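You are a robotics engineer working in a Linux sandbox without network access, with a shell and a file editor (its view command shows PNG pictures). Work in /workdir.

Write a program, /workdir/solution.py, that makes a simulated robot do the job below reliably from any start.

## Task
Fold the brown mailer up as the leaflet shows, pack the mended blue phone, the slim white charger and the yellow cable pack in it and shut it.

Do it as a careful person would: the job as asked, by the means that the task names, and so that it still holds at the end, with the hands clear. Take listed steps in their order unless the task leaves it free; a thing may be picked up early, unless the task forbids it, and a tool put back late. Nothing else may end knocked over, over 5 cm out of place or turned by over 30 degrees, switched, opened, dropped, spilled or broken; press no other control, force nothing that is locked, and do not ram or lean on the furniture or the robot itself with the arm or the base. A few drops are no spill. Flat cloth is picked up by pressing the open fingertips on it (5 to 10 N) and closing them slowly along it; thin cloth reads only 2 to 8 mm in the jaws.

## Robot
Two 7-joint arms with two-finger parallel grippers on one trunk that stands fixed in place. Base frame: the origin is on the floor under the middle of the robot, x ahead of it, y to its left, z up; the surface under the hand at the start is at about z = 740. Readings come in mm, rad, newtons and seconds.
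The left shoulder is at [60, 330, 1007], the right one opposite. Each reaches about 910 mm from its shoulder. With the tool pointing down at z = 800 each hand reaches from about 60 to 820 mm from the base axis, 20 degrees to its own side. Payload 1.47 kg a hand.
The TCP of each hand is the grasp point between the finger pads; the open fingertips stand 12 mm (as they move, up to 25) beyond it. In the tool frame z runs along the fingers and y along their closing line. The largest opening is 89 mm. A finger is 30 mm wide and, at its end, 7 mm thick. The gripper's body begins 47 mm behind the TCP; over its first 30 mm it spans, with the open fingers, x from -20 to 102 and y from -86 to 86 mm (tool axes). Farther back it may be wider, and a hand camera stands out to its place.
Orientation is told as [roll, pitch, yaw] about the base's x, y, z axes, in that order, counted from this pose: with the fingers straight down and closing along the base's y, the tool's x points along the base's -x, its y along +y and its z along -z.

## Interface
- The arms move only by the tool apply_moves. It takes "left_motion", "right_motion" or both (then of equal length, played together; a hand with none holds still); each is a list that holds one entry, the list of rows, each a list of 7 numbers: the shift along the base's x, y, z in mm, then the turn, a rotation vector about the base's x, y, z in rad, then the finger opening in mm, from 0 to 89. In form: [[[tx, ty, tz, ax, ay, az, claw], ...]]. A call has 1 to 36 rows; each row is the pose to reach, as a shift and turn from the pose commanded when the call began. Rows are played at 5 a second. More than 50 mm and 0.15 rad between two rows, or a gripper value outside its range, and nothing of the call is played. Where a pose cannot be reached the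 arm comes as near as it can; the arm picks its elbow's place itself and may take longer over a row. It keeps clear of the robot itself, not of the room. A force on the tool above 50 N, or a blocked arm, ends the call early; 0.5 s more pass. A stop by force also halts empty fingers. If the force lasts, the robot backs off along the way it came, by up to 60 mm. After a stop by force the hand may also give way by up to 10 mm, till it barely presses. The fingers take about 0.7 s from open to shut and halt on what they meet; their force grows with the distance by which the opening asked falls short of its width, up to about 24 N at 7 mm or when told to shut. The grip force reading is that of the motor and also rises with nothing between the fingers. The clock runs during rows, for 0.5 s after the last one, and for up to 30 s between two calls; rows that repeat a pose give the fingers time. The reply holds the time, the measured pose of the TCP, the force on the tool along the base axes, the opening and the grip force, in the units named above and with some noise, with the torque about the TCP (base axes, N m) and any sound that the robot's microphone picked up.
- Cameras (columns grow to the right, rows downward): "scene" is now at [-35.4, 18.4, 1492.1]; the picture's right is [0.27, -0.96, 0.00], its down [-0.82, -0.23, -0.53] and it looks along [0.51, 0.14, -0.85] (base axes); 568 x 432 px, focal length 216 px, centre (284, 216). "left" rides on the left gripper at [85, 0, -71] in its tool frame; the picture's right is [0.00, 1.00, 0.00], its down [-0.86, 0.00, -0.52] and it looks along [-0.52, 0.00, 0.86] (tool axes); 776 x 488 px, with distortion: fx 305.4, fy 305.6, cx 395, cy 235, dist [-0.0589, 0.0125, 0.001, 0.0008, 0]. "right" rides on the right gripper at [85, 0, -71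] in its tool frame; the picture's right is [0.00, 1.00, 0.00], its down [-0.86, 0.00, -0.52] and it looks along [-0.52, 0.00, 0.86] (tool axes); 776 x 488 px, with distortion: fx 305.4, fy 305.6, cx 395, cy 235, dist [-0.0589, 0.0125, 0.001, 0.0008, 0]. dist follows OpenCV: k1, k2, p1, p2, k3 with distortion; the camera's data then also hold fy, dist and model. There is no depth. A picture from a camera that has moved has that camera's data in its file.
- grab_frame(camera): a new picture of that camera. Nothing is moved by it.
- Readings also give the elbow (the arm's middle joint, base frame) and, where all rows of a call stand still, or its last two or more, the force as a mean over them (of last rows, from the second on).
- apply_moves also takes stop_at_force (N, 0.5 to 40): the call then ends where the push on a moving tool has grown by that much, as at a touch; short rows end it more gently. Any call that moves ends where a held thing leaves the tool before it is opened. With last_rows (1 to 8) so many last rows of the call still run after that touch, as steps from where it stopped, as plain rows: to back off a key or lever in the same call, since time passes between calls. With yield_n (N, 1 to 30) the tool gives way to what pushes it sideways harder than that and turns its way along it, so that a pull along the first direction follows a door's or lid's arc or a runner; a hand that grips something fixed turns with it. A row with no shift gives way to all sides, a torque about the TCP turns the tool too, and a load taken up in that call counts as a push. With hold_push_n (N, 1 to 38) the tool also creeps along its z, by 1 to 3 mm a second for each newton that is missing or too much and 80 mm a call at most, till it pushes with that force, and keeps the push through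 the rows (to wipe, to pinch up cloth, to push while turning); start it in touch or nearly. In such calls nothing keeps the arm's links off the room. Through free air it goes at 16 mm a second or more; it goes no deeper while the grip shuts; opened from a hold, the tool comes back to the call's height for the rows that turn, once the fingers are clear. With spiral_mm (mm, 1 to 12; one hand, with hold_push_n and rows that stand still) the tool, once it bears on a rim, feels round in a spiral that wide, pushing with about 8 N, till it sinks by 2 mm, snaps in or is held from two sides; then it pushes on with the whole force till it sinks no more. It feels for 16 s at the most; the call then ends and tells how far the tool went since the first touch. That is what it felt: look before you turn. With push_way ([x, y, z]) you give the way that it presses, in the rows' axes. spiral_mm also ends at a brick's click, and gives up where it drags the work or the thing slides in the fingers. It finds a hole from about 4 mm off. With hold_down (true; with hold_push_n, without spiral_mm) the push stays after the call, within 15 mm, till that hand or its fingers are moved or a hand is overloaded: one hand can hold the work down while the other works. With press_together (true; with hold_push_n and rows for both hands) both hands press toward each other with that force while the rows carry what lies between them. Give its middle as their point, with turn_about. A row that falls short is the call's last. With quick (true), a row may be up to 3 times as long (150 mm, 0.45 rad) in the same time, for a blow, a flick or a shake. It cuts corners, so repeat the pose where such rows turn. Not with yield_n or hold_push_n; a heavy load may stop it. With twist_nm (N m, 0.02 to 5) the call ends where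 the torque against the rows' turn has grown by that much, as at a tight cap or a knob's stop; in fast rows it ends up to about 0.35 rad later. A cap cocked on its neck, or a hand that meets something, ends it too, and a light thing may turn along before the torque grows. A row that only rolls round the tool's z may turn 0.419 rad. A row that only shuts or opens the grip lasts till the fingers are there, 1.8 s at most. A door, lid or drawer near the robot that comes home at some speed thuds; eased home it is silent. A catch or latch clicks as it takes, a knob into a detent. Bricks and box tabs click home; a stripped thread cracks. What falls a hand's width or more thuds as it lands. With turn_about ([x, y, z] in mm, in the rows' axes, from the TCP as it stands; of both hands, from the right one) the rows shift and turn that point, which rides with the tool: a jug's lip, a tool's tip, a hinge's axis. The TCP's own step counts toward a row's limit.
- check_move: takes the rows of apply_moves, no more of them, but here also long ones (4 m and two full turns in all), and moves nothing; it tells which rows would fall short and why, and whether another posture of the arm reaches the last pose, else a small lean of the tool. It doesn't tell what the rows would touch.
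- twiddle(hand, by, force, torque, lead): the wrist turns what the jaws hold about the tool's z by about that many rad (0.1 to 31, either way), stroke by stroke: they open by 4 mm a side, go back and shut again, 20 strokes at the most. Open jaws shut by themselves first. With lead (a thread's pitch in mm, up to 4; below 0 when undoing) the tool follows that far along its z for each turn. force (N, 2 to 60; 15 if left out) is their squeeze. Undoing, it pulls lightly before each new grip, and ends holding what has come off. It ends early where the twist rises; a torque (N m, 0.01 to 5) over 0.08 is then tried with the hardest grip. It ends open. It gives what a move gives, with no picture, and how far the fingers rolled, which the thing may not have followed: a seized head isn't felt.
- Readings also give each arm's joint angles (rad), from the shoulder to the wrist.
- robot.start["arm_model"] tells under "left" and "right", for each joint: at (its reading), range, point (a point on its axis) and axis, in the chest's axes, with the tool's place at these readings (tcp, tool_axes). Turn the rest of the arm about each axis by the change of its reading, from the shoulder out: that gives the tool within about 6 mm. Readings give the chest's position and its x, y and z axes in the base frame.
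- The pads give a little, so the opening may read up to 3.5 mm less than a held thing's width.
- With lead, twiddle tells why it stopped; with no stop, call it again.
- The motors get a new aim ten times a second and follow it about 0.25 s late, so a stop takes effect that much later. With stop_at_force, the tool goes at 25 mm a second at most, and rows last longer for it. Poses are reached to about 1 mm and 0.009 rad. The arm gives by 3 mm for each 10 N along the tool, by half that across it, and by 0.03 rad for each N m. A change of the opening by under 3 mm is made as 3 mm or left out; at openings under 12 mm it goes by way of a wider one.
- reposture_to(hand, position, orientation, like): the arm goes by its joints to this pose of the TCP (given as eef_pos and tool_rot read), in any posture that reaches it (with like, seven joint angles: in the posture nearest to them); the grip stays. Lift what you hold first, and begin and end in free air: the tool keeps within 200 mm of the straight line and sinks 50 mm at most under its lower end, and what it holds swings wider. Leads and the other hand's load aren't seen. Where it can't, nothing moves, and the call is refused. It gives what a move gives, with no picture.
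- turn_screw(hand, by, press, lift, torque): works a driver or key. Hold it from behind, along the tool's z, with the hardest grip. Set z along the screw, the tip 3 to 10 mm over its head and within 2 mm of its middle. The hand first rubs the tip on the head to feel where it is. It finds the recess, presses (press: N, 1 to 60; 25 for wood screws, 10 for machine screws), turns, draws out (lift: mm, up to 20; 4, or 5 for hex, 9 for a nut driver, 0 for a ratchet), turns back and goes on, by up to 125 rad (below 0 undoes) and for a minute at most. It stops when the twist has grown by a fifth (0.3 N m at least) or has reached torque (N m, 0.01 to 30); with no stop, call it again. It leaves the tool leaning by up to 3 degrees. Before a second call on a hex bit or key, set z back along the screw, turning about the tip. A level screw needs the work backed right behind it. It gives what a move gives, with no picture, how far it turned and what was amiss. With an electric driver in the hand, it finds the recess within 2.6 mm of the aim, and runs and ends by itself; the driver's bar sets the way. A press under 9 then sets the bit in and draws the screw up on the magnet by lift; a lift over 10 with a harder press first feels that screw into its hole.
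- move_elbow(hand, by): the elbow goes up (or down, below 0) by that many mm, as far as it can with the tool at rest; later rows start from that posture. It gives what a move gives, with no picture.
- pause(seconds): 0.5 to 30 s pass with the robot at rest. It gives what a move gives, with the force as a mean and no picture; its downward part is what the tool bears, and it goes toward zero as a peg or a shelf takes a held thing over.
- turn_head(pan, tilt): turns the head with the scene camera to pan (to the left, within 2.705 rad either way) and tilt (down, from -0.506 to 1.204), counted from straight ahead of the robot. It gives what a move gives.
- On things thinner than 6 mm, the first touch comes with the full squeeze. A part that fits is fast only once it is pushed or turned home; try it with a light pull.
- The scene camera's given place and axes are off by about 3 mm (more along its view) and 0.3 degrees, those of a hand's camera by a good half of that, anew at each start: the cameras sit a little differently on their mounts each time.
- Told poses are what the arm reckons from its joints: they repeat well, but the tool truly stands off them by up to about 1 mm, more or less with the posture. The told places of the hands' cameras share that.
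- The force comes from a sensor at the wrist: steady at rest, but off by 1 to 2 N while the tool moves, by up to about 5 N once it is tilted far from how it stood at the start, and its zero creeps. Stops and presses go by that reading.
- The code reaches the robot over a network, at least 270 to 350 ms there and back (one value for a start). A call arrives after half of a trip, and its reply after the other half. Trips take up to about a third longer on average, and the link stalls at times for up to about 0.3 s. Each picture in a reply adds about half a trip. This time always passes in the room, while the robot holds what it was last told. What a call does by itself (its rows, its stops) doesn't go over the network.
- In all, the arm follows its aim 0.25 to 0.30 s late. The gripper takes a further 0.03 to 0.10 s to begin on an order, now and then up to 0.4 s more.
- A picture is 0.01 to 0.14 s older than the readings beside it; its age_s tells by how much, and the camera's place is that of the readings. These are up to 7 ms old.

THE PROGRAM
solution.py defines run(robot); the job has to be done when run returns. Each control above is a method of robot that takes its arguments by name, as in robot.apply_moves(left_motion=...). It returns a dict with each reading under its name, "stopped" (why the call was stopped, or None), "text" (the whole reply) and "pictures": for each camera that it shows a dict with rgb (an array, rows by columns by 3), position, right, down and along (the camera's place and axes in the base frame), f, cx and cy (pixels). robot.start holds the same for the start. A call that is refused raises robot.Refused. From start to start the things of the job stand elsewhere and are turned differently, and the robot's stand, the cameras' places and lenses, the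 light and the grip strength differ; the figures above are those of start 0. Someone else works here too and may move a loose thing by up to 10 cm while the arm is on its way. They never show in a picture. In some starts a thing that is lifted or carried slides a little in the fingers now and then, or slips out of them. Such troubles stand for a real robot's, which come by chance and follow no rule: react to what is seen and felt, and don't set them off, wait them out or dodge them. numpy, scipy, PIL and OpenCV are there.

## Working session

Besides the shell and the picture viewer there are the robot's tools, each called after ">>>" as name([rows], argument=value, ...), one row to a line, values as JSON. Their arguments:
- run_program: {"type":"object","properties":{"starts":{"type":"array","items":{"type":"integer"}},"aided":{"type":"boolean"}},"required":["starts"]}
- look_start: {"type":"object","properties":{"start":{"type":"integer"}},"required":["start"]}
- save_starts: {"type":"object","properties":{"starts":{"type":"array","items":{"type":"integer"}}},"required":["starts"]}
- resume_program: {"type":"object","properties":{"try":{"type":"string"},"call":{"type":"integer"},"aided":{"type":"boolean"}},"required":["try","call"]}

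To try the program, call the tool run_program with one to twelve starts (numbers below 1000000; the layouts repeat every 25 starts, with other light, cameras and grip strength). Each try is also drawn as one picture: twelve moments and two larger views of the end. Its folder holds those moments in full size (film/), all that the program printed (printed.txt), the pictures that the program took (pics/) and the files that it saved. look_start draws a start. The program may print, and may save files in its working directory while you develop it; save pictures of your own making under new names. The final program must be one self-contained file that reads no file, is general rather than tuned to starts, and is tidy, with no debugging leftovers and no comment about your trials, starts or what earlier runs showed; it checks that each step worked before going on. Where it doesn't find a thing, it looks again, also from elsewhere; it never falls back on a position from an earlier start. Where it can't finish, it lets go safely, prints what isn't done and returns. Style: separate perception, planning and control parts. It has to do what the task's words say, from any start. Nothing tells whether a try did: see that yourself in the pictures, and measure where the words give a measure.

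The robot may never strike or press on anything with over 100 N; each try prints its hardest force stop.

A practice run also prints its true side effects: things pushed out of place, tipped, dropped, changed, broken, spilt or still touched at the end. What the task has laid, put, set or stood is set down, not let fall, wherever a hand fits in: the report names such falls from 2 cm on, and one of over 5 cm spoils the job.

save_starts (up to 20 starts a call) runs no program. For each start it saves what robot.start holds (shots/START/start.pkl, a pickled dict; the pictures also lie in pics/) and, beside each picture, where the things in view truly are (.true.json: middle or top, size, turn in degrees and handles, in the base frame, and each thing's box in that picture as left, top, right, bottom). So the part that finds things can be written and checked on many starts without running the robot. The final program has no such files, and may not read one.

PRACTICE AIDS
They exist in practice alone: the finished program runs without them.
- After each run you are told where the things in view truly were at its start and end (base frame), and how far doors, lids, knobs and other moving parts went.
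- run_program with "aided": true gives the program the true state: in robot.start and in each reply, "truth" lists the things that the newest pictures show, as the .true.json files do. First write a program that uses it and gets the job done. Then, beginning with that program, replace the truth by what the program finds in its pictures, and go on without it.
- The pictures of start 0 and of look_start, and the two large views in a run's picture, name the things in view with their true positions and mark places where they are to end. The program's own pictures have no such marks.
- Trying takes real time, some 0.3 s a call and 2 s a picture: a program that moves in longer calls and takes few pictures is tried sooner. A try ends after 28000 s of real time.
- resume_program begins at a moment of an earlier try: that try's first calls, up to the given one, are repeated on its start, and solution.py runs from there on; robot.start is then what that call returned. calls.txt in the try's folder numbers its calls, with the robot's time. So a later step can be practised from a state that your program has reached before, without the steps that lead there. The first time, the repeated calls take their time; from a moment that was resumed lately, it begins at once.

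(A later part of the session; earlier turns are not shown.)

View /workdir/runs/073_start47/film.png

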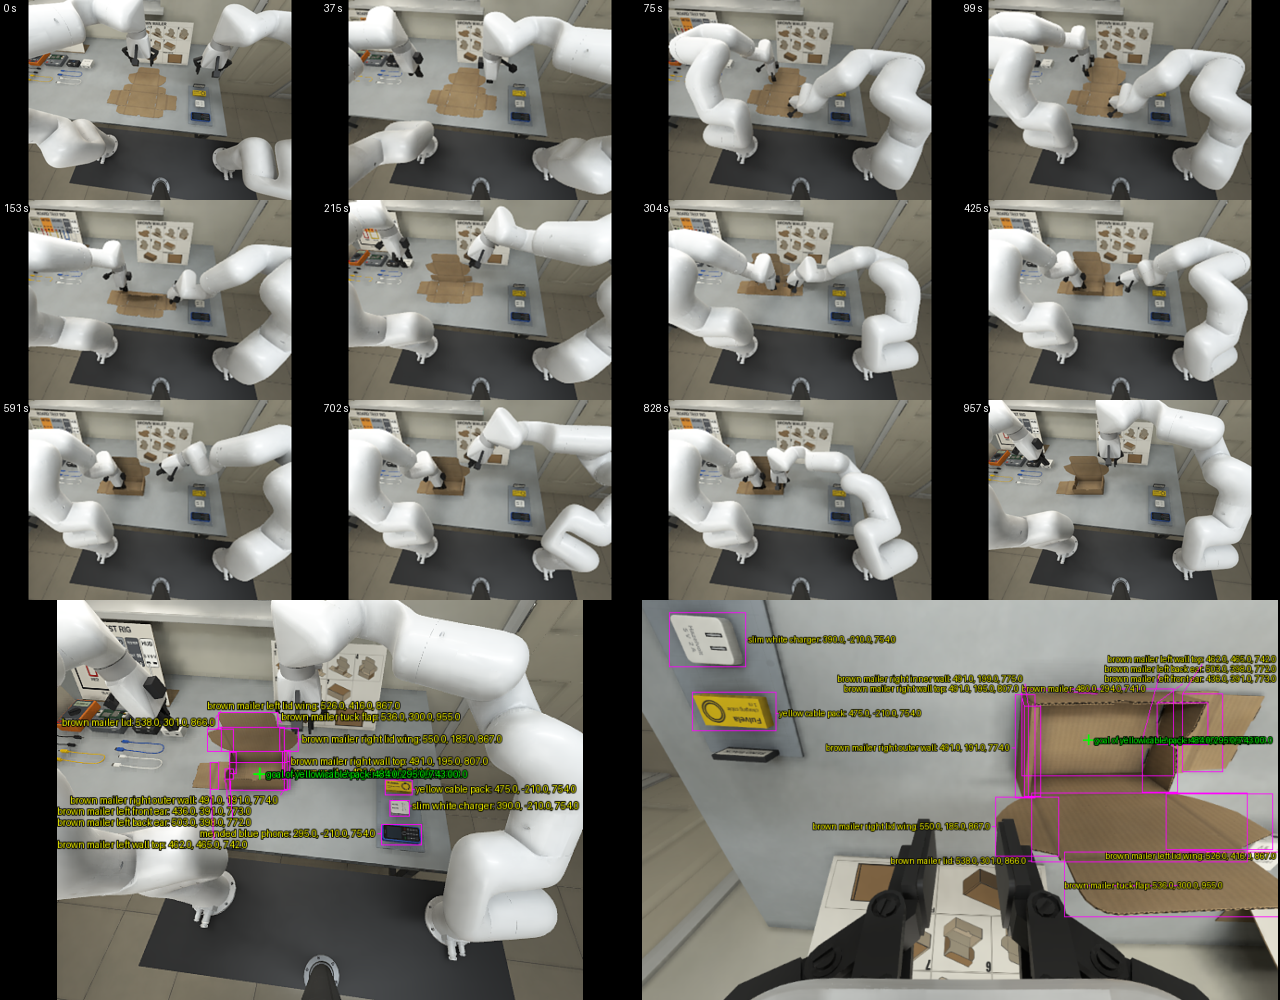

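```bash
cd /workdir; sed -n '160,200p' runs/073_start47/calls.txt | tr '\n' ';'; echo; cat runs/073_start47/printed.txt | cut -c1-200; ./mk "RESCUE=False"; cat dev/dbg.py | head -70
```

```text
160 442.9 s apply_moves;161 446.0 s apply_moves;162 447.6 s apply_moves;163 449.9 s reposture_to;164 450.2 s grab_frame;165 456.9 s reposture_to;166 458.8 s apply_moves;167 460.0 s apply_moves;168 462.9 s apply_moves;169 463.9 s apply_moves;170 465.7 s apply_moves;171 468.2 s apply_moves;172 470.6 s apply_moves;173 473.1 s apply_moves;174 475.6 s apply_moves;175 477.2 s apply_moves;176 479.3 s apply_moves;177 481.8 s apply_moves;178 484.1 s apply_moves;179 486.5 s apply_moves;180 489.5 s apply_moves;181 491.5 s apply_moves;182 494.2 s apply_moves;183 497.2 s apply_moves;184 501.1 s pause;185 505.5 s apply_moves;186 512.0 s apply_moves;187 517.2 s apply_moves;188 522.1 s apply_moves;189 530.7 s apply_moves;190 534.0 s apply_moves;191 537.5 s apply_moves;192 539.7 s apply_moves;193 542.0 s apply_moves;194 545.2 s apply_moves;195 546.4 s apply_moves;196 548.8 s apply_moves;197 551.0 s apply_moves;198 553.4 s apply_moves;199 554.9 s apply_moves;200 556.8 s apply_moves;
Could not roll the right side in: the right hand did not get there: stopped in row 1 (left hand): the force on the tool passed its limit at 50 N (the readings are from after the stop); the commanded p
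Could not roll the right side in: the tabs did not latch
Could not roll the right side in: the tabs did not latch
Could not roll the right side in: the tabs did not latch
Could not roll the right side in: the tabs did not latch
Not done: roll the right side in, roll the left side in, pack the charger, pack the cable pack, pack the phone, fold the right wing, fold the left wing, fold the tuck flap, shut the lid


# ---------------- dev layer
import sys, json, pickle, traceback, time
np.set_printoptions(suppress=True, precision=1, linewidth=250)
LOG = open('log.txt', 'w')
def log(*a): print(*a, file=LOG, flush=True)
SHORT = {'front wall':'fw','back wall':'bw','left front ear':'lfe','right front ear':'rfe','left back ear':'lbe','right back ear':'rbe','left wall':'low','left rim':'lwt','left inner wall':'liw','right wall':'row','right rim':'rwt','right inner wall':'riw','lid':'lid','left wing':'llw','right wing':'rlw','flap':'tf'}
class D: job=None; ang={}; pose=None; things={}; calls=0; obs=[]; piv={}; pics=[]; last={}
PIV={'fw':(-61.5,0),'bw':(61.5,0),'low':(0,103.2),'row':(0,-103.2)}
def absorb(r):
    D.calls+=1; piv={}
    for t in r.get('truth',[]):
        n=t['name']; D.things[n]=t
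        if 'now' in t and n.startswith('brown'):
            k='lid' if n=='brown mailer lid' else ''.join(w[0] for w in n.split()[2:]); D.ang[k]=t['now']
            if k in PIV: piv[k]=t['pivot'][:2]
        if n=='brown mailer': D.pose=vec(*t['centre'][:2],wrap(t['yaw']+90)); piv['c']=t['centre'][:2]
    if len(piv)>=4:
        A=np.array([PIV.get(k,(0,0)) for k in piv],float); B=np.array(list(piv.values()),float); a,b=A-A.mean(0),B-B.mean(0)
        y=math.degrees(math.atan2((a[:,0]*b[:,1]-a[:,1]*b[:,0]).sum(),(a*b).sum())); D.pose=vec(*(B.mean(0)-turn(W,y)[:2,:2]@A.mean(0)),y)
class Proxy:
    def __init__(s,r): s.r=r; s.start=r.start; s.Refused=r.Refused; absorb(r.start); D.calls=0
    def __getattr__(s,n):
        def call(**kw):
            try: r=getattr(s.r,n)(**kw)
            except s.Refused as e: log('REFUSED',n,str(e)[:200]); raise
            absorb(r)
            if n=='grab_frame': D.pics.append(D.calls); return r
            j=D.job; h=kw.get('hand') or ('left' if 'left_motion' in kw else 'right' if 'right_motion' in kw else None)
            if h is None or not j.box: return r
            f=sys._getframe(1); names=[]
            while f and len(names)<3:
                if f.f_code.co_name not in ('move','<lambda>','attempt','run','shift','_attempt','_observe'): names.append(f.f_code.co_name)
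                if f.f_code.co_name=='attempt': break
                f=f.f_back
            R=Rotation.from_euler('xyz',r[h+'_tool_rot']).as_matrix()@DOWN; F=j.frame
            ch=' '.join('%s=%.0f'%(k,v) for k,v in D.ang.items() if abs(v-D.last.get(k,0))>1.5); D.last.update({k:v for k,v in D.ang.items() if abs(v-D.last.get(k,0))>1.5})
            if D.pose is not None and np.abs(D.pose-D.last.get('@',0)).max()>1.2: ch+=' @%.0f,%.0f,%.1f'%tuple(D.pose); D.last['@']=D.pose
            ex=[l[-130:] for l in r['text'].split('\n') if not (l.startswith(('t:','left_','right_','chest','head','taken')) or 'joints allow' in l or 'as was asked' in l)]
            q=np.array(r[h+'_joint angles'])
            log('#%d %ds'%(D.calls,r['t']),'<'.join(names),h[0],'%.0f,%.0f,%.0f'%tuple(F.to_local(vec(*r[h+'_eef_pos'])+R[:,2]*finger_length(r[h+'_finger_gap']))),'F %.0f,%.0f,%.0f'%tuple(F.R.T@vec(*r[h+'_contact_force'])),'g%.0f'%r[h+'_finger_gap'],ch,*ex,('q'+str(q)) if n=='reposture_to' or abs(q[::2]).max()>2.9 else '')
            return r
        return call
def true_state():
    s={n:D.ang.get(k,0.0) for n,k in SHORT.items()}; s.update(zip(POSE,map(float,D.pose))); return s
_measure=measure
def measure(views,state,shapes,free):
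    box,share=_measure(views,state,shapes,free)
    rec=dict(pics=D.pics[-len(views):] if len(views)==1 else D.pics[-3:-1],state=state,shapes=shapes,free=free,box=box,share=share,mounts={n:c.mount for n,c in D.job.cameras.items()},grey={n:c.grey for n,c in D.job.cameras.items()})
    if D.pose is None: log('OBS',D.pics[-1],'%.1f,%.1f,%.1f'%tuple(box[n] for n in POSE),'share %.2f'%share,*['%s=%.0f'%(SHORT[n],box[n]) for n in free])
    else:
        t=true_state(); rec['true']=t; e=vec(*(box[n]-t[n] for n in POSE)); e[:2]=turn(W,-t['yaw'])[:2,:2]@e[:2]
        names=set(free)|{n for s in shapes for n in s if n.endswith('wall') and 'inner' not in n}
        bad=abs(e[:2]).max()>3.5 or abs(e[2])>1.5 or share<=GOOD_SHARE or any(abs(box[n]-t[n])>12 for n in names)
        log('OBS','BAD' if bad else '',D.pics[-1],'err',e,'share %.2f'%share,*['%s=%.0f(%.0f)'%(SHORT[n],box[n],t[n]) for n in names])
        if bad and RESCUE: box,share={**box,**t},1.0
    D.obs.append(rec); pickle.dump(D.obs,open('obs.pkl','wb'))
    return box,share
_find=find_item
TN={'charger':'slim white charger','cable pack':'yellow cable pack','phone':'mended blue phone'}
def find_item(views,item,near,reach,height=TRAY):
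    p=_find(views,item,near,reach,height); t=D.things.get(TN[item.name])
    if t:
        T=Frame(*t['centre'][:2],t['yaw']+(90 if t['size'][0]<t['size'][1] else 0)); bad=p is None or length(p.origin-T.origin)>7 or abs(wrap(p.yaw-T.yaw,180))>8
        log('ITEM','BAD' if bad else '',D.pics[-1],item.name,None if p is None else (p.origin-T.origin)[:2],None if p is None else '%.0f'%wrap(p.yaw-T.yaw,180),'true',t['centre'],t.get('tilt'))
        if bad and RESCUE and length(T.origin[:2]-near[:2])<reach*1.4: p=T
    else: log('ITEM',D.pics[-1],item.name,p and (p.origin[:2],p.yaw))
    return p
_room=room_beside
```

>>> run_program(starts=[47,43,49,15,27], aided=true)

```text
start 47: the program ran to its end; ended at 1069 s after 419 calls; force stops 0; side effects: none; picture: runs/074_start47/film.png
truly, at the start (base frame, mm): brown mailer middle [388.0, 185.0, 741.0], turned -91.0 degrees; mended blue phone middle [295.0, -210.0, 754.0], turned 0.0 degrees; brown mailer inside top [392.0, 185.0, 743.0], turned -91.0 degrees; slim white charger middle [390.0, -210.0, 754.0], turned 0.0 degrees; yellow cable pack middle [475.0, -210.0, 754.0], turned -90.0 degrees; small job board middle [395.0, -210.0, 759.0], turned -90.0 degrees; brown mailer back wall middle [482.0, 184.0, 741.0], turned to -0.0 degrees (shut 90.0, open 0.0); brown mailer right back ear middle [480.0, 57.0, 741.0], turned to 0.0 degrees (shut 90.0, open 0.0); brown mailer right outer wall middle [387.0, 49.0, 741.0], turned to 0.0 degrees (shut 90.0, open 0.0); brown mailer right inner wall middle [386.0, -22.0, 741.0], turned to 0.0 degrees (shut 90.0, open 0.0); brown mailer lid middle [575.0, 183.0, 741.0], turned to -0.0 degrees (shut 90.0, open 0.0); brown mailer front wall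 middle [294.0, 186.0, 741.0], turned to 0.0 degrees (shut 90.0, open 0.0); brown mailer right wall top middle [386.0, 13.0, 741.0], turned to 0.0 degrees (shut 90.0, open 0.0); brown mailer left back ear middle [482.0, 312.0, 741.0], turned to 0.0 degrees (shut 90.0, open 0.0); brown mailer right lid wing middle [574.0, 67.0, 741.0], turned to 0.0 degrees (shut 90.0, open 0.0); brown mailer right front ear middle [294.0, 59.0, 741.0], turned to -0.0 degrees (shut 90.0, open 0.0)
truly, at the end (base frame, mm): brown mailer left wall top middle [521.0, 268.0, 807.0], turned to 80.5 degrees (shut 90.0, open 0.0); brown mailer right wall top middle [440.0, 84.0, 807.0], turned to 83.1 degrees (shut 90.0, open 0.0); brown mailer right lid wing middle [445.0, 93.0, 780.0], turned to 94.2 degrees (shut 90.0, open 0.0); brown mailer left lid wing middle [518.0, 258.0, 780.0], turned to 94.6 degrees (shut 90.0, open 0.0); brown mailer right outer wall middle [439.0, 81.0, 774.0], turned to 89.6 degrees (shut 90.0, open 0.0); brown mailer left outer wall middle [523.0, 271.0, 774.0], turned to 89.6 degrees (shut 90.0, open 0.0); brown mailer left inner wall middle [520.0, 264.0, 776.0], turned to 98.8 degrees (shut 90.0, open 0.0); brown mailer right inner wall middle [442.0, 88.0, 775.0], turned to 96.2 degrees (shut 90.0, open 0.0); brown mailer lid middle [482.0, 176.0, 804.0], turned to 91.5 degrees (shut 90.0, open 0.0); brown mailer front wall middle [424.0, 201.0, 774.0], turned to 89.3 degrees (shut 90.0, open 0.0); brown mailer tuck flap middle [427.0, 200.0, 773.0], turned to 88.1 degrees (shut 90.0, open 0.0); brown mailer back wall middle [537.0, 151.0, 774.0], turned to 90.7 degrees (shut 90.0, open 0.0); small job board middle [395.0, -210.0, 759.0], turned -90.0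 degrees
truly, parts that move: brown mailer back wall turns from 90 (shut) to 0 (open) degrees: -0 at the start, -0 to 148 on the way, 90.7 at the end; brown mailer right back ear turns from 90 (shut) to 0 (open) degrees: 0 at the start, -27.8 to 152.1 on the way, 89.6 at the end; brown mailer right outer wall turns from 90 (shut) to 0 (open) degrees: 0 at the start, -0.2 to 90.4 on the way, 89.6 at the end; brown mailer right inner wall turns from 90 (shut) to 0 (open) degrees: 0 at the start, -2 to 109.4 on the way, 96.2 at the end; brown mailer lid turns from 90 (shut) to 0 (open) degrees: -0 at the start, -3.8 to 91.5 on the way, 91.5 at the end; brown mailer front wall turns from 90 (shut) to 0 (open) degrees: 0 at the start, 0 to 148 on the way, 89.3 at the end; brown mailer right wall top turns from 90 (shut) to 0 (open) degrees: 0 at the start, -0.7 to 99.6 on the way, 83.1 at the end; brown mailer left back ear turns from 90 (shut) to 0 (open) degrees: 0 at the start, -27.8 to 153.6 on the way, 89.6 at the end
The mailer is packed and shut.

start 43: the program ran to its end; ended at 1094 s after 428 calls; force stops 0; side effects: none; picture: runs/074_start43/film.png
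truly, at the start (base frame, mm): brown mailer middle [415.0, 277.0, 741.0], turned -103.0 degrees; mended blue phone middle [381.0, -130.0, 754.0], turned -5.0 degrees; brown mailer inside top [419.0, 277.0, 743.0], turned -103.0 degrees; slim white charger middle [475.0, -139.0, 754.0], turned -5.0 degrees; yellow cable pack middle [560.0, -147.0, 754.0], turned -95.0 degrees; small job board middle [480.0, -139.0, 759.0], turned -95.0 degrees; brown mailer right inner wall middle [369.0, 76.0, 741.0], turned to 0.0 degrees (shut 90.0, open 0.0); brown mailer right wall top middle [377.0, 110.0, 741.0], turned to 0.0 degrees (shut 90.0, open 0.0); brown mailer right back ear middle [477.0, 133.0, 741.0], turned to 0.0 degrees (shut 90.0, open 0.0); brown mailer right lid wing middle [572.0, 122.0, 741.0], turned to 0.0 degrees (shut 90.0, open 0.0); brown mailer right outer wall middle [385.0, 145.0, 741.0], turned to 0.0 degrees (shut 90.0, open 0.0); brown mailer front wall middle [324.0, 298.0, 741.0], turned to 0.0 degrees (shut 90.0, open 0.0); brown mailer back wall middle [507.0, 256.0, 741.0], turned to -0.0 degrees (shut 90.0, open 0.0); brown mailer right front ear middle [296.0, 174.0, 741.0], turned to -0.0 degrees (shut 90.0, open 0.0); brown mailer left outer wall middle [446.0, 410.0, 741.0], turned to 0.0 degrees (shut 90.0, open 0.0); brown mailer left front ear middle [353.0, 422.0, 741.0], turned to -0.0 degrees (shut 90.0, open 0.0)
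truly, at the end (base frame, mm): brown mailer right wall top middle [444.0, 83.0, 807.0], turned to 81.4 degrees (shut 90.0, open 0.0); brown mailer left wall top middle [522.0, 267.0, 807.0], turned to 82.7 degrees (shut 90.0, open 0.0); brown mailer right lid wing middle [448.0, 91.0, 780.0], turned to 92.5 degrees (shut 90.0, open 0.0); brown mailer left lid wing middle [519.0, 258.0, 780.0], turned to 94.4 degrees (shut 90.0, open 0.0); brown mailer right outer wall middle [442.0, 80.0, 774.0], turned to 89.6 degrees (shut 90.0, open 0.0); brown mailer left outer wall middle [523.0, 270.0, 774.0], turned to 89.6 degrees (shut 90.0, open 0.0); brown mailer right inner wall middle [445.0, 86.0, 776.0], turned to 97.9 degrees (shut 90.0, open 0.0); brown mailer left inner wall middle [521.0, 264.0, 775.0], turned to 96.6 degrees (shut 90.0, open 0.0); brown mailer lid middle [484.0, 175.0, 804.0], turned to 91.5 degrees (shut 90.0, open 0.0); brown mailer front wall middle [426.0, 199.0, 774.0], turned to 89.3 degrees (shut 90.0, open 0.0); brown mailer tuck flap middle [429.0, 198.0, 773.0], turned to 88.1 degrees (shut 90.0, open 0.0); brown mailer back wall middle [539.0, 151.0, 774.0], turned to 90.7 degrees (shut 90.0, open 0.0); small job board middle [480.0, -139.0, 759.0], turned -95.0 degrees; mailer leaflet middle [924.0, 300.0, 873.0], turned -94.0 degrees
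truly, parts that move: brown mailer right inner wall turns from 90 (shut) to 0 (open) degrees: 0 at the start, -1.9 to 109.8 on the way, 97.9 at the end; brown mailer right wall top turns from 90 (shut) to 0 (open) degrees: 0 at the start, -0.7 to 99.4 on the way, 81.4 at the end; brown mailer right back ear turns from 90 (shut) to 0 (open) degrees: 0 at the start, -27.8 to 153 on the way, 89.6 at the end; brown mailer right lid wing turns from 90 (shut) to 0 (open) degrees: 0 at the start, 0 to 161 on the way, 92.5 at the end; brown mailer right outer wall turns from 90 (shut) to 0 (open) degrees: 0 at the start, -0.1 to 90.4 on the way, 89.6 at the end; brown mailer front wall turns from 90 (shut) to 0 (open) degrees: 0 at the start, 0 to 147.5 on the way, 89.3 at the end; brown mailer back wall turns from 90 (shut) to 0 (open) degrees: -0 at the start, -0 to 148 on the way, 90.7 at the end; brown mailer right front ear turns from 90 (shut) to 0 (open) degrees: -0 at the start, -27 to 154.5 on the way, 89.5 at the end
Could not pack the cable pack: the cable pack has moved
The mailer is packed and shut.

start 49: the program ran to its end; ended at 1071 s after 418 calls; force stops 0; side effects: none; picture: runs/074_start49/film.png
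truly, at the start (base frame, mm): brown mailer middle [374.0, 274.0, 741.0], turned -79.0 degrees; mended blue phone middle [345.0, -60.0, 754.0], turned 0.0 degrees; brown mailer inside top [378.0, 274.0, 743.0], turned -79.0 degrees; slim white charger middle [440.0, -60.0, 754.0], turned 0.0 degrees; yellow cable pack middle [525.0, -60.0, 754.0], turned -90.0 degrees; small job board middle [445.0, -60.0, 759.0], turned -90.0 degrees; brown mailer right inner wall middle [414.0, 70.0, 741.0], turned to 0.0 degrees (shut 90.0, open 0.0); brown mailer back wall middle [467.0, 292.0, 741.0], turned to -0.0 degrees (shut 90.0, open 0.0); brown mailer right wall top middle [407.0, 105.0, 741.0], turned to 0.0 degrees (shut 90.0, open 0.0); brown mailer lid middle [557.0, 309.0, 741.0], turned to -0.0 degrees (shut 90.0, open 0.0); brown mailer left back ear middle [441.0, 417.0, 741.0], turned to 0.0 degrees (shut 90.0, open 0.0); brown mailer left lid wing middle [536.0, 424.0, 741.0], turned to 0.0 degrees (shut 90.0, open 0.0); brown mailer right outer wall middle [400.0, 140.0, 741.0], turned to 0.0 degrees (shut 90.0, open 0.0); brown mailer left outer wall middle [348.0, 407.0, 741.0], turned to 0.0 degrees (shut 90.0, open 0.0); brown mailer right back ear middle [489.0, 166.0, 741.0], turned to 0.0 degrees (shut 90.0, open 0.0); brown mailer right lid wing middle [580.0, 195.0, 741.0], turned to 0.0 degrees (shut 90.0, open 0.0)
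truly, at the end (base frame, mm): brown mailer left wall top middle [524.0, 265.0, 807.0], turned to 82.7 degrees (shut 90.0, open 0.0); brown mailer right wall top middle [442.0, 82.0, 807.0], turned to 81.9 degrees (shut 90.0, open 0.0); brown mailer left lid wing middle [521.0, 256.0, 780.0], turned to 94.8 degrees (shut 90.0, open 0.0); brown mailer left outer wall middle [525.0, 268.0, 774.0], turned to 89.6 degrees (shut 90.0, open 0.0); brown mailer right lid wing middle [447.0, 91.0, 780.0], turned to 94.3 degrees (shut 90.0, open 0.0); brown mailer left inner wall middle [522.0, 262.0, 775.0], turned to 96.6 degrees (shut 90.0, open 0.0); brown mailer right outer wall middle [441.0, 79.0, 774.0], turned to 89.6 degrees (shut 90.0, open 0.0); brown mailer right inner wall middle [444.0, 86.0, 775.0], turned to 97.4 degrees (shut 90.0, open 0.0); brown mailer lid middle [484.0, 174.0, 804.0], turned to 91.5 degrees (shut 90.0, open 0.0); small job board middle [445.0, -60.0, 759.0], turned -90.0 degrees; brown mailer front wall middle [427.0, 199.0, 774.0], turned to 89.3 degrees (shut 90.0, open 0.0); brown mailer tuck flap middle [429.0, 198.0, 773.0], turned to 88.1 degrees (shut 90.0, open 0.0); brown mailer back wall middle [539.0, 149.0, 774.0], turned to 90.7 degrees (shut 90.0, open 0.0); mailer leaflet middle [863.0, 348.0, 873.0], turned -85.0 degrees
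truly, parts that move: brown mailer right inner wall turns from 90 (shut) to 0 (open) degrees: 0 at the start, 0 to 108.5 on the way, 97.4 at the end; brown mailer back wall turns from 90 (shut) to 0 (open) degrees: -0 at the start, -0 to 148 on the way, 90.7 at the end; brown mailer right wall top turns from 90 (shut) to 0 (open) degrees: 0 at the start, -0.7 to 99.4 on the way, 81.9 at the end; brown mailer lid turns from 90 (shut) to 0 (open) degrees: -0 at the start, -3.5 to 91.5 on the way, 91.5 at the end; brown mailer left back ear turns from 90 (shut) to 0 (open) degrees: 0 at the start, -27.8 to 153.3 on the way, 89.6 at the end; brown mailer left lid wing turns from 90 (shut) to 0 (open) degrees: 0 at the start, 0 to 165.5 on the way, 94.8 at the end; brown mailer right outer wall turns from 90 (shut) to 0 (open) degrees: 0 at the start, -0.3 to 90.4 on the way, 89.6 at the end; brown mailer left outer wall turns from 90 (shut) to 0 (open) degrees: 0 at the start, 0 to 90.4 on the way, 89.6 at the end
The mailer is packed and shut.

start 15: the program ran to its end; ended at 1080 s after 415 calls; force stops 0; side effects: none; picture: runs/074_start15/film.png
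truly, at the start (base frame, mm): brown mailer middle [374.0, 223.0, 741.0], turned -84.0 degrees; mended blue phone middle [599.0, -138.0, 754.0], turned 170.0 degrees; brown mailer inside top [378.0, 223.0, 743.0], turned -84.0 degrees; slim white charger middle [506.0, -122.0, 754.0], turned 170.0 degrees; yellow cable pack middle [422.0, -107.0, 754.0], turned 80.0 degrees; small job board middle [501.0, -121.0, 759.0], turned 80.0 degrees; brown mailer back wall middle [467.0, 233.0, 741.0], turned to -0.0 degrees (shut 90.0, open 0.0); brown mailer front wall middle [280.0, 212.0, 741.0], turned to 0.0 degrees (shut 90.0, open 0.0); brown mailer left outer wall middle [359.0, 358.0, 741.0], turned to 0.0 degrees (shut 90.0, open 0.0); brown mailer right inner wall middle [396.0, 17.0, 741.0], turned to 0.0 degrees (shut 90.0, open 0.0); brown mailer left back ear middle [452.0, 359.0, 741.0], turned to 0.0 degrees (shut 90.0, open 0.0); brown mailer right outer wall middle [388.0, 87.0, 741.0], turned to 0.0 degrees (shut 90.0, open 0.0); brown mailer right back ear middle [480.0, 106.0, 741.0], turned to 0.0 degrees (shut 90.0, open 0.0); brown mailer left wall top middle [355.0, 393.0, 741.0], turned to 0.0 degrees (shut 90.0, open 0.0); brown mailer lid middle [559.0, 243.0, 741.0], turned to -0.0 degrees (shut 90.0, open 0.0); brown mailer left front ear middle [268.0, 339.0, 741.0], turned to -0.0 degrees (shut 90.0, open 0.0)
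truly, at the end (base frame, mm): brown mailer right wall top middle [441.0, 83.0, 807.0], turned to 81.5 degrees (shut 90.0, open 0.0); brown mailer left wall top middle [523.0, 266.0, 807.0], turned to 81.8 degrees (shut 90.0, open 0.0); brown mailer right lid wing middle [446.0, 92.0, 780.0], turned to 95.2 degrees (shut 90.0, open 0.0); brown mailer left lid wing middle [520.0, 257.0, 780.0], turned to 94.3 degrees (shut 90.0, open 0.0); brown mailer right outer wall middle [440.0, 80.0, 774.0], turned to 89.6 degrees (shut 90.0, open 0.0); brown mailer left outer wall middle [524.0, 269.0, 774.0], turned to 89.6 degrees (shut 90.0, open 0.0); brown mailer right inner wall middle [443.0, 87.0, 776.0], turned to 97.8 degrees (shut 90.0, open 0.0); brown mailer left inner wall middle [521.0, 263.0, 775.0], turned to 97.5 degrees (shut 90.0, open 0.0); brown mailer lid middle [483.0, 174.0, 804.0], turned to 91.5 degrees (shut 90.0, open 0.0); brown mailer front wall middle [425.0, 200.0, 774.0], turned to 89.3 degrees (shut 90.0, open 0.0); brown mailer tuck flap middle [428.0, 199.0, 773.0], turned to 88.1 degrees (shut 90.0, open 0.0); brown mailer back wall middle [538.0, 150.0, 774.0], turned to 90.7 degrees (shut 90.0, open 0.0); small job board middle [501.0, -121.0, 759.0], turned 80.0 degrees; mailer leaflet middle [895.0, 267.0, 873.0], turned -73.0 degrees
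truly, parts that move: brown mailer back wall turns from 90 (shut) to 0 (open) degrees: -0 at the start, -0 to 147.3 on the way, 90.7 at the end; brown mailer front wall turns from 90 (shut) to 0 (open) degrees: 0 at the start, 0 to 147.4 on the way, 89.3 at the end; brown mailer left outer wall turns from 90 (shut) to 0 (open) degrees: 0 at the start, 0 to 90.4 on the way, 89.6 at the end; brown mailer right inner wall turns from 90 (shut) to 0 (open) degrees: 0 at the start, -0.6 to 109.1 on the way, 97.8 at the end; brown mailer left back ear turns from 90 (shut) to 0 (open) degrees: 0 at the start, -26.9 to 153.9 on the way, 89.6 at the end; brown mailer right outer wall turns from 90 (shut) to 0 (open) degrees: 0 at the start, -0.3 to 90.4 on the way, 89.6 at the end; brown mailer right back ear turns from 90 (shut) to 0 (open) degrees: 0 at the start, -26.9 to 153.2 on the way, 89.6 at the end; brown mailer left wall top turns from 90 (shut) to 0 (open) degrees: 0 at the start, 0 to 98.6 on the way, 81.8 at the end
The mailer is packed and shut.

start 27: the program ran to its end; ended at 949 s after 334 calls; force stops 1, the hardest at 50 N; side effects: none; picture: runs/074_start27/film.png
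truly, at the start (base frame, mm): brown mailer middle [437.0, 198.0, 741.0], turned -86.0 degrees; mended blue phone middle [424.0, -132.0, 754.0], turned -5.0 degrees; brown mailer inside top [441.0, 198.0, 743.0], turned -86.0 degrees; slim white charger middle [519.0, -140.0, 754.0], turned -5.0 degrees; yellow cable pack middle [603.0, -147.0, 754.0], turned -95.0 degrees; brown mailer front wall middle [343.0, 192.0, 741.0], turned to 0.0 degrees (shut 90.0, open 0.0); small job board middle [524.0, -140.0, 759.0], turned -95.0 degrees; brown mailer back wall middle [530.0, 205.0, 741.0], turned to -0.0 degrees (shut 90.0, open 0.0); brown mailer left outer wall middle [427.0, 334.0, 741.0], turned to 0.0 degrees (shut 90.0, open 0.0); brown mailer left front ear middle [335.0, 319.0, 741.0], turned to -0.0 degrees (shut 90.0, open 0.0); brown mailer left wall top middle [424.0, 370.0, 741.0], turned to 0.0 degrees (shut 90.0, open 0.0); brown mailer right outer wall middle [446.0, 63.0, 741.0], turned to 0.0 degrees (shut 90.0, open 0.0); brown mailer right front ear middle [353.0, 64.0, 741.0], turned to -0.0 degrees (shut 90.0, open 0.0); brown mailer left back ear middle [520.0, 332.0, 741.0], turned to 0.0 degrees (shut 90.0, open 0.0); brown mailer right inner wall middle [451.0, -8.0, 741.0], turned to 0.0 degrees (shut 90.0, open 0.0); brown mailer right back ear middle [538.0, 78.0, 741.0], turned to 0.0 degrees (shut 90.0, open 0.0)
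truly, at the end (base frame, mm): brown mailer middle [475.0, 293.0, 741.0], turned -85.0 degrees; mended blue phone middle [424.0, -132.0, 754.0], turned -5.0 degrees; brown mailer inside top [479.0, 294.0, 743.0], turned -85.0 degrees; slim white charger middle [519.0, -140.0, 754.0], turned -5.0 degrees; yellow cable pack middle [603.0, -147.0, 754.0], turned -95.0 degrees; brown mailer left lid wing middle [524.0, 414.0, 867.0], turned to 0.6 degrees (shut 90.0, open 0.0); brown mailer right lid wing middle [545.0, 183.0, 867.0], turned to 1.3 degrees (shut 90.0, open 0.0); brown mailer tuck flap middle [533.0, 299.0, 955.0], turned to -0.3 degrees (shut 90.0, open 0.0); brown mailer right wall top middle [485.0, 193.0, 807.0], turned to 84.8 degrees (shut 90.0, open 0.0); brown mailer lid middle [535.0, 299.0, 866.0], turned to 0.6 degrees (shut 90.0, open 0.0); brown mailer right outer wall middle [485.0, 190.0, 774.0], turned to 89.6 degrees (shut 90.0, open 0.0); brown mailer left front ear middle [432.0, 390.0, 773.0], turned to 89.4 degrees (shut 90.0, open 0.0); brown mailer right inner wall middle [484.0, 197.0, 775.0], turned to 94.5 degrees (shut 90.0, open 0.0); brown mailer left back ear middle [500.0, 396.0, 772.0], turned to 89.4 degrees (shut 90.0, open 0.0); brown mailer right back ear middle [518.0, 197.0, 772.0], turned to 89.6 degrees (shut 90.0, open 0.0); brown mailer left wall top middle [459.0, 464.0, 742.0], turned to -0.1 degrees (shut 90.0, open 0.0)
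truly, parts that move: brown mailer front wall turns from 90 (shut) to 0 (open) degrees: 0 at the start, 0 to 147.4 on the way, 90.1 at the end; brown mailer back wall turns from 90 (shut) to 0 (open) degrees: -0 at the start, -0 to 148 on the way, 90.6 at the end; brown mailer left outer wall turns from 90 (shut) to 0 (open) degrees: 0 at the start, 0 to 1.7 on the way, 0.6 at the end; brown mailer left front ear turns from 90 (shut) to 0 (open) degrees: -0 at the start, -26.6 to 153.3 on the way, 89.4 at the end; brown mailer left wall top turns from 90 (shut) to 0 (open) degrees: 0 at the start, -0.1 to 0 on the way, -0.1 at the end; brown mailer right outer wall turns from 90 (shut) to 0 (open) degrees: 0 at the start, -0.5 to 90.4 on the way, 89.6 at the end; brown mailer right front ear turns from 90 (shut) to 0 (open) degrees: -0 at the start, -26.6 to 154.1 on the way, 89.5 at the end; brown mailer left back ear turns from 90 (shut) to 0 (open) degrees: 0 at the start, -27.8 to 154.7 on the way, 89.4 at the end
Could not roll the right side in: the right hand did not get there: stopped in row 1 (left hand): the force on the tool passed its limit at 50 N (the readings are from after the stop); the commanded pose is now the measured one
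Could not roll the right side in: the tabs did not latch
Could not roll the right side in: the tabs did not latch
Could not roll the right side in: the tabs did not latch
Could not roll the right side in: the tabs did not latch
Not done: roll the right side in, roll the left side in, pack the charger, pack the cable pack, pack the phone, fold the right wing, fold the left wing, fold the tuck flap, shut the lid
```

```bash
cd /workdir; awk '/== roll the right side in/{c++} c==1' runs/074_start27/log.txt | tail -n 24 | cut -c1-260; echo ------; awk '/== roll the right side in/{c++} c==2' runs/074_start27/log.txt | tail -n 16 | cut -c1-200; echo -----; for s in 47 43 49 15; do grep -E '^#[0-9]+ [0-9]+s (set_gap<)?latch' runs/074_start$s/log.txt | cut -c1-170; echo; done
```

```text
#178 477s follow<lift<raise_side r 1,-210,9 F -1,-4,1 g51  
#179 479s follow<lift<raise_side r 1,-200,30 F -0,-3,1 g51 riw=19 rwt=18 
#180 482s follow<lift<raise_side r 0,-184,47 F 0,-3,1 g51 riw=29 rwt=27 
#181 485s raise_side<roll_side<logged r 0,-186,35 F 1,4,-0 g3 row=11 riw=22 rwt=21 
#182 487s raise_side<roll_side<logged r 0,-178,55 F -1,-0,-2 g3 row=29 riw=12 rwt=13 
#183 489s raise_side<roll_side<logged r 1,-149,82 F 0,-0,-4 g3 row=59 riw=1 rwt=4 
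#184 492s raise_side<roll_side<logged r 0,-109,94 F 0,-2,0 g3 row=85 
#186 501s raise_side<roll_side<logged r -0,-200,130 F 0,0,-0 g40 riw=6 rwt=8 
#187 507s roll_side<logged r 1,-97,80 F -1,-3,5 g0 row=90 riw=20 rbe=90 rwt=29 
#188 513s roll_side<logged r 0,-97,67 F -1,-4,22 g0 row=85 riw=12 rwt=93 
#189 518s roll_side<logged r -0,-210,130 F -0,0,-0 g0 riw=10 rwt=52 
#190 526s latch<roll_side<logged r 2,-88,25 F -0,-2,5 g34 row=90 riw=48 rwt=100 
#191 529s latch<roll_side<logged r -0,-100,24 F -1,2,-10 g9 low=2 riw=110 rwt=71 
#192 533s latch<roll_side<logged r -0,-101,20 F -0,-1,11 g9  
#193 535s latch<roll_side<logged r -0,-101,20 F 0,-0,18 g9 riw=108 rwt=73 
#194 537s latch<roll_side<logged r -0,-100,19 F 1,1,24 g10 riw=100 rwt=80 heard: click, click 
#195 540s latch<roll_side<logged r -0,-100,22 F -1,0,-9 g10  
#196 542s set_gap<latch<roll_side r 1,-99,22 F -1,-0,-0 g30  stops so far: 1, the hardest at 50 N  the force on the tool passed its limit at 50 N (the readings are from after the stop); the commanded pose is now the measured one 
TROUBLE roll the right side in the right hand did not get there: stopped in row 1 (left hand): the force on the tool passed its limit at 50 N (the readings are from after the stop); the commanded pose is now the measured one
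#197 544s withdraw<back_off r 0,-99,80 F -0,0,-1 g30  stops so far: 1, the hardest at 50 N 
#198 546s withdraw<back_off r -0,-100,245 F -0,0,-0 g30  stops so far: 1, the hardest at 50 N 
#199 548s unpin<release<back_off l 6,44,34 F 0,0,0 g0  stops so far: 1, the hardest at 50 N 
#200 550s release<back_off l -2,60,110 F 1,0,0 g0  stops so far: 1, the hardest at 50 N 
#201 551s go_freely<rise<release l -30,177,261 F 1,0,-0 g0  stops so far: 1, the hardest at 50 N 
------
#221 614s roll_side<logged r -0,-210,130 F -0,0,-1 g0  stops so far: 1, the hardest at 50 N 
#222 622s latch<roll_side<logged r 0,-88,22 F -1,-4,3 g34 riw=92 rwt=88 stops so far: 1, the hardest at 50 N 
#223 626s latch<roll_side<logged r -2,-100,23 F -2,-3,-1 g10 riw=94 stops so far: 1, the hardest at 50 N 
#224 629s latch<roll_side<logged r -2,-101,22 F -3,-4,12 g10  stops so far: 1, the hardest at 50 N 
#225 631s latch<roll_side<logged r -2,-101,22 F -3,-5,21 g10  stops so far: 1, the hardest at 50 N 
#226 634s latch<roll_side<logged r -2,-101,22 F -4,-6,28 g10  stops so far: 1, the hardest at 50 N 
#227 636s latch<roll_side<logged r -2,-101,22 F -4,-6,37 g10  stops so far: 1, the hardest at 50 N 
#228 639s latch<roll_side<logged r -2,-101,22 F -3,-5,-0 g10  stops so far: 1, the hardest at 50 N 
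#229 642s set_gap<latch<roll_side r -2,-101,22 F -0,0,-0 g30  stops so far: 1, the hardest at 50 N 
#230 644s latch<roll_side<logged r 2,-189,153 F -0,-0,-0 g30  stops so far: 1, the hardest at 50 N 
#231 645s go_freely<rise<to_lookout r -30,-180,260 F -0,0,-0 g30  stops so far: 1, the hardest at 50 N 
OBS  232 err [0.  1.2 0.3] share 0.74 lid=3(1) row=90(90)
TROUBLE roll the right side in the tabs did not latch
#233 648s unpin<release<back_off l -3,42,17 F 0,0,-0 g0  stops so far: 1, the hardest at 50 N 
#234 650s release<back_off l -3,60,110 F 0,0,-0 g0  stops so far: 1, the hardest at 50 N 
#235 652s go_freely<rise<release l -31,175,261 F 1,0,-0 g0  stops so far: 1, the hardest at 50 N 
-----
#189 526s latch<roll_side<logged r 1,-87,25 F 0,-1,3 g35 row=90 riw=48 rwt=100 
#190 529s latch<roll_side<logged r -1,-100,24 F 2,4,-8 g9 riw=109 rwt=71 
#191 533s latch<roll_side<logged r -1,-100,22 F -1,0,14 g9  
#192 535s latch<roll_side<logged r -1,-100,21 F -1,-1,22 g9 riw=108 rwt=72 
#193 537s latch<roll_side<logged r -1,-100,21 F -2,-1,29 g10 riw=105 rwt=75 
#194 540s latch<roll_side<logged r -1,-100,20 F -0,1,35 g10 riw=99 rwt=81 heard: click, click 
#195 543s latch<roll_side<logged r -1,-100,21 F 0,3,-7 g10  
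#196 546s set_gap<latch<roll_side r -1,-101,21 F -0,-0,0 g30 riw=97 
#197 548s latch<roll_side<logged r 1,-190,155 F 0,-0,0 g30  
#249 678s latch<roll_side<logged l 0,88,24 F 1,-1,2 g36 lwt=100 liw=50 low=90 
#250 681s latch<roll_side<logged l -1,99,25 F 1,-3,-9 g10 lwt=70 liw=110 
#251 684s latch<roll_side<logged l -1,99,21 F 2,-3,9 g10 lwt=72 liw=108 
#252 686s latch<roll_side<logged l -1,99,21 F 2,-1,17 g10  
#253 688s latch<roll_side<logged l -1,100,21 F 1,-2,24 g10 lwt=75 liw=105 
#254 691s latch<roll_side<logged l -1,100,20 F 1,-1,30 g10 lwt=79 liw=101 q[ 0.   0.3  0.1  2.3 -0.1  0.6  2.9]
#255 693s latch<roll_side<logged l -1,99,22 F 1,-2,-9 g10  heard: click, click q[ 0.   0.3  0.1  2.3 -0.1  0.6  2.9]
#256 695s set_gap<latch<roll_side l -1,99,23 F 0,0,0 g30 liw=99 q[ 0.   0.3  0.1  2.3 -0.1  0.6  2.9]
#257 697s latch<roll_side<logged l 1,191,153 F 1,0,0 g30  

#189 536s latch<roll_side<logged r -0,-87,24 F 0,1,2 g35 riw=50 rwt=99 row=90 
#190 539s latch<roll_side<logged r -1,-99,24 F 1,6,-9 g10 riw=110 rwt=70 
#191 543s latch<roll_side<logged r -1,-99,21 F -0,3,11 g10  
#192 545s latch<roll_side<logged r -1,-99,20 F -1,1,18 g10 riw=100 rwt=80 heard: click, click 
#193 548s latch<roll_side<logged r -1,-99,21 F -0,4,-8 g10  
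#194 551s set_gap<latch<roll_side r -2,-99,20 F -0,-0,0 g30  
#195 553s latch<roll_side<logged r 1,-189,155 F -0,0,0 g30  
#247 683s latch<roll_side<logged l 0,86,23 F -0,-2,2 g36 low=90 lwt=99 liw=49 q[ 0.1  0.3  0.1  2.3 -0.   0.6  2.9]
#248 687s latch<roll_side<logged l -1,99,25 F -1,-3,-9 g10 lwt=71 liw=110 
#249 690s latch<roll_side<logged l -0,100,21 F -2,-2,14 g10  
#250 692s latch<roll_side<logged l -0,100,21 F -0,-2,20 g10 lwt=74 liw=107 
#251 694s latch<roll_side<logged l -0,100,21 F 1,-1,25 g10 lwt=77 liw=104 
#252 696s latch<roll_side<logged l -0,100,20 F 0,-2,32 g10 lwt=82 liw=99 heard: click, click 
#253 699s latch<roll_side<logged l -1,99,22 F 2,-2,-8 g10  
#254 702s set_gap<latch<roll_side l -1,99,21 F -0,-0,-0 g30 liw=97 
#255 704s latch<roll_side<logged l 1,190,154 F -0,-0,0 g30  

#190 530s latch<roll_side<logged r -0,-87,23 F -0,1,0 g35 riw=49 rwt=99 row=90 
#191 533s latch<roll_side<logged r -0,-99,25 F 2,4,-9 g9 riw=108 rwt=72 
#192 536s latch<roll_side<logged r -1,-100,23 F -1,0,12 g9  
#193 539s latch<roll_side<logged r -0,-100,22 F -0,-0,21 g9 riw=106 rwt=74 
#194 541s latch<roll_side<logged r -1,-100,22 F 0,1,27 g9 riw=100 rwt=80 heard: click, click 
#195 544s latch<roll_side<logged r -1,-100,22 F 1,3,-7 g10  
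#196 547s set_gap<latch<roll_side r -1,-100,22 F 0,-0,-1 g30  
#197 549s latch<roll_side<logged r 1,-189,153 F 1,-0,-1 g30  
#249 678s latch<roll_side<logged l 0,88,19 F 0,-0,3 g34 lwt=100 liw=53 q[ 0.1  0.3  0.1  2.3 -0.   0.6  2.9]
#250 681s latch<roll_side<logged l -2,100,23 F 3,1,-8 g10 lwt=72 liw=108 
#251 684s latch<roll_side<logged l -2,100,22 F -2,0,15 g10  
#252 686s latch<roll_side<logged l -2,100,21 F -1,-0,20 g10 lwt=75 liw=105 
#253 688s latch<roll_side<logged l -2,100,21 F -0,1,25 g10 lwt=79 liw=102 
#254 691s latch<roll_side<logged l -2,100,19 F 0,1,31 g10 lwt=82 liw=98 heard: click, click 
#255 693s latch<roll_side<logged l -2,100,21 F 0,2,-7 g10  
#256 695s set_gap<latch<roll_side l -2,100,21 F 1,0,0 g30  
#257 698s latch<roll_side<logged l 0,190,153 F 0,0,0 g30  

#189 536s latch<roll_side<logged r 1,-88,22 F 1,1,2 g34 riw=51 row=90 rwt=99 
#190 539s latch<roll_side<logged r -0,-100,25 F 1,3,-9 g9 riw=109 rwt=71 
#191 543s latch<roll_side<logged r -0,-100,23 F -2,-0,15 g9  
#192 545s latch<roll_side<logged r -0,-100,23 F -1,1,21 g10 riw=100 rwt=80 heard: click, click 
#193 548s latch<roll_side<logged r -0,-100,23 F -1,2,-6 g10  
#194 550s set_gap<latch<roll_side r -0,-101,23 F 0,0,-0 g30  
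#195 552s latch<roll_side<logged r -1,-190,152 F 0,0,-1 g30  
#247 686s latch<roll_side<logged l -0,87,22 F 0,-1,2 g35 lwt=99 liw=51 q[ 0.1  0.3  0.1  2.3 -0.   0.6  2.9]
#248 689s latch<roll_side<logged l -1,99,25 F -2,-3,-8 g10 low=90 lwt=71 liw=109 
#249 692s latch<roll_side<logged l -1,100,23 F -2,-2,14 g9  
#250 694s latch<roll_side<logged l -0,100,22 F -1,-3,21 g10 lwt=78 liw=102 
#251 697s latch<roll_side<logged l -0,99,20 F -1,-2,25 g10 lwt=81 liw=99 heard: click, click 
#252 699s latch<roll_side<logged l -1,100,22 F -0,-2,-8 g10  
#253 702s set_gap<latch<roll_side l -1,99,22 F -0,-0,0 g30  
#254 704s latch<roll_side<logged l 1,191,152 F -1,-0,0 g30  
```

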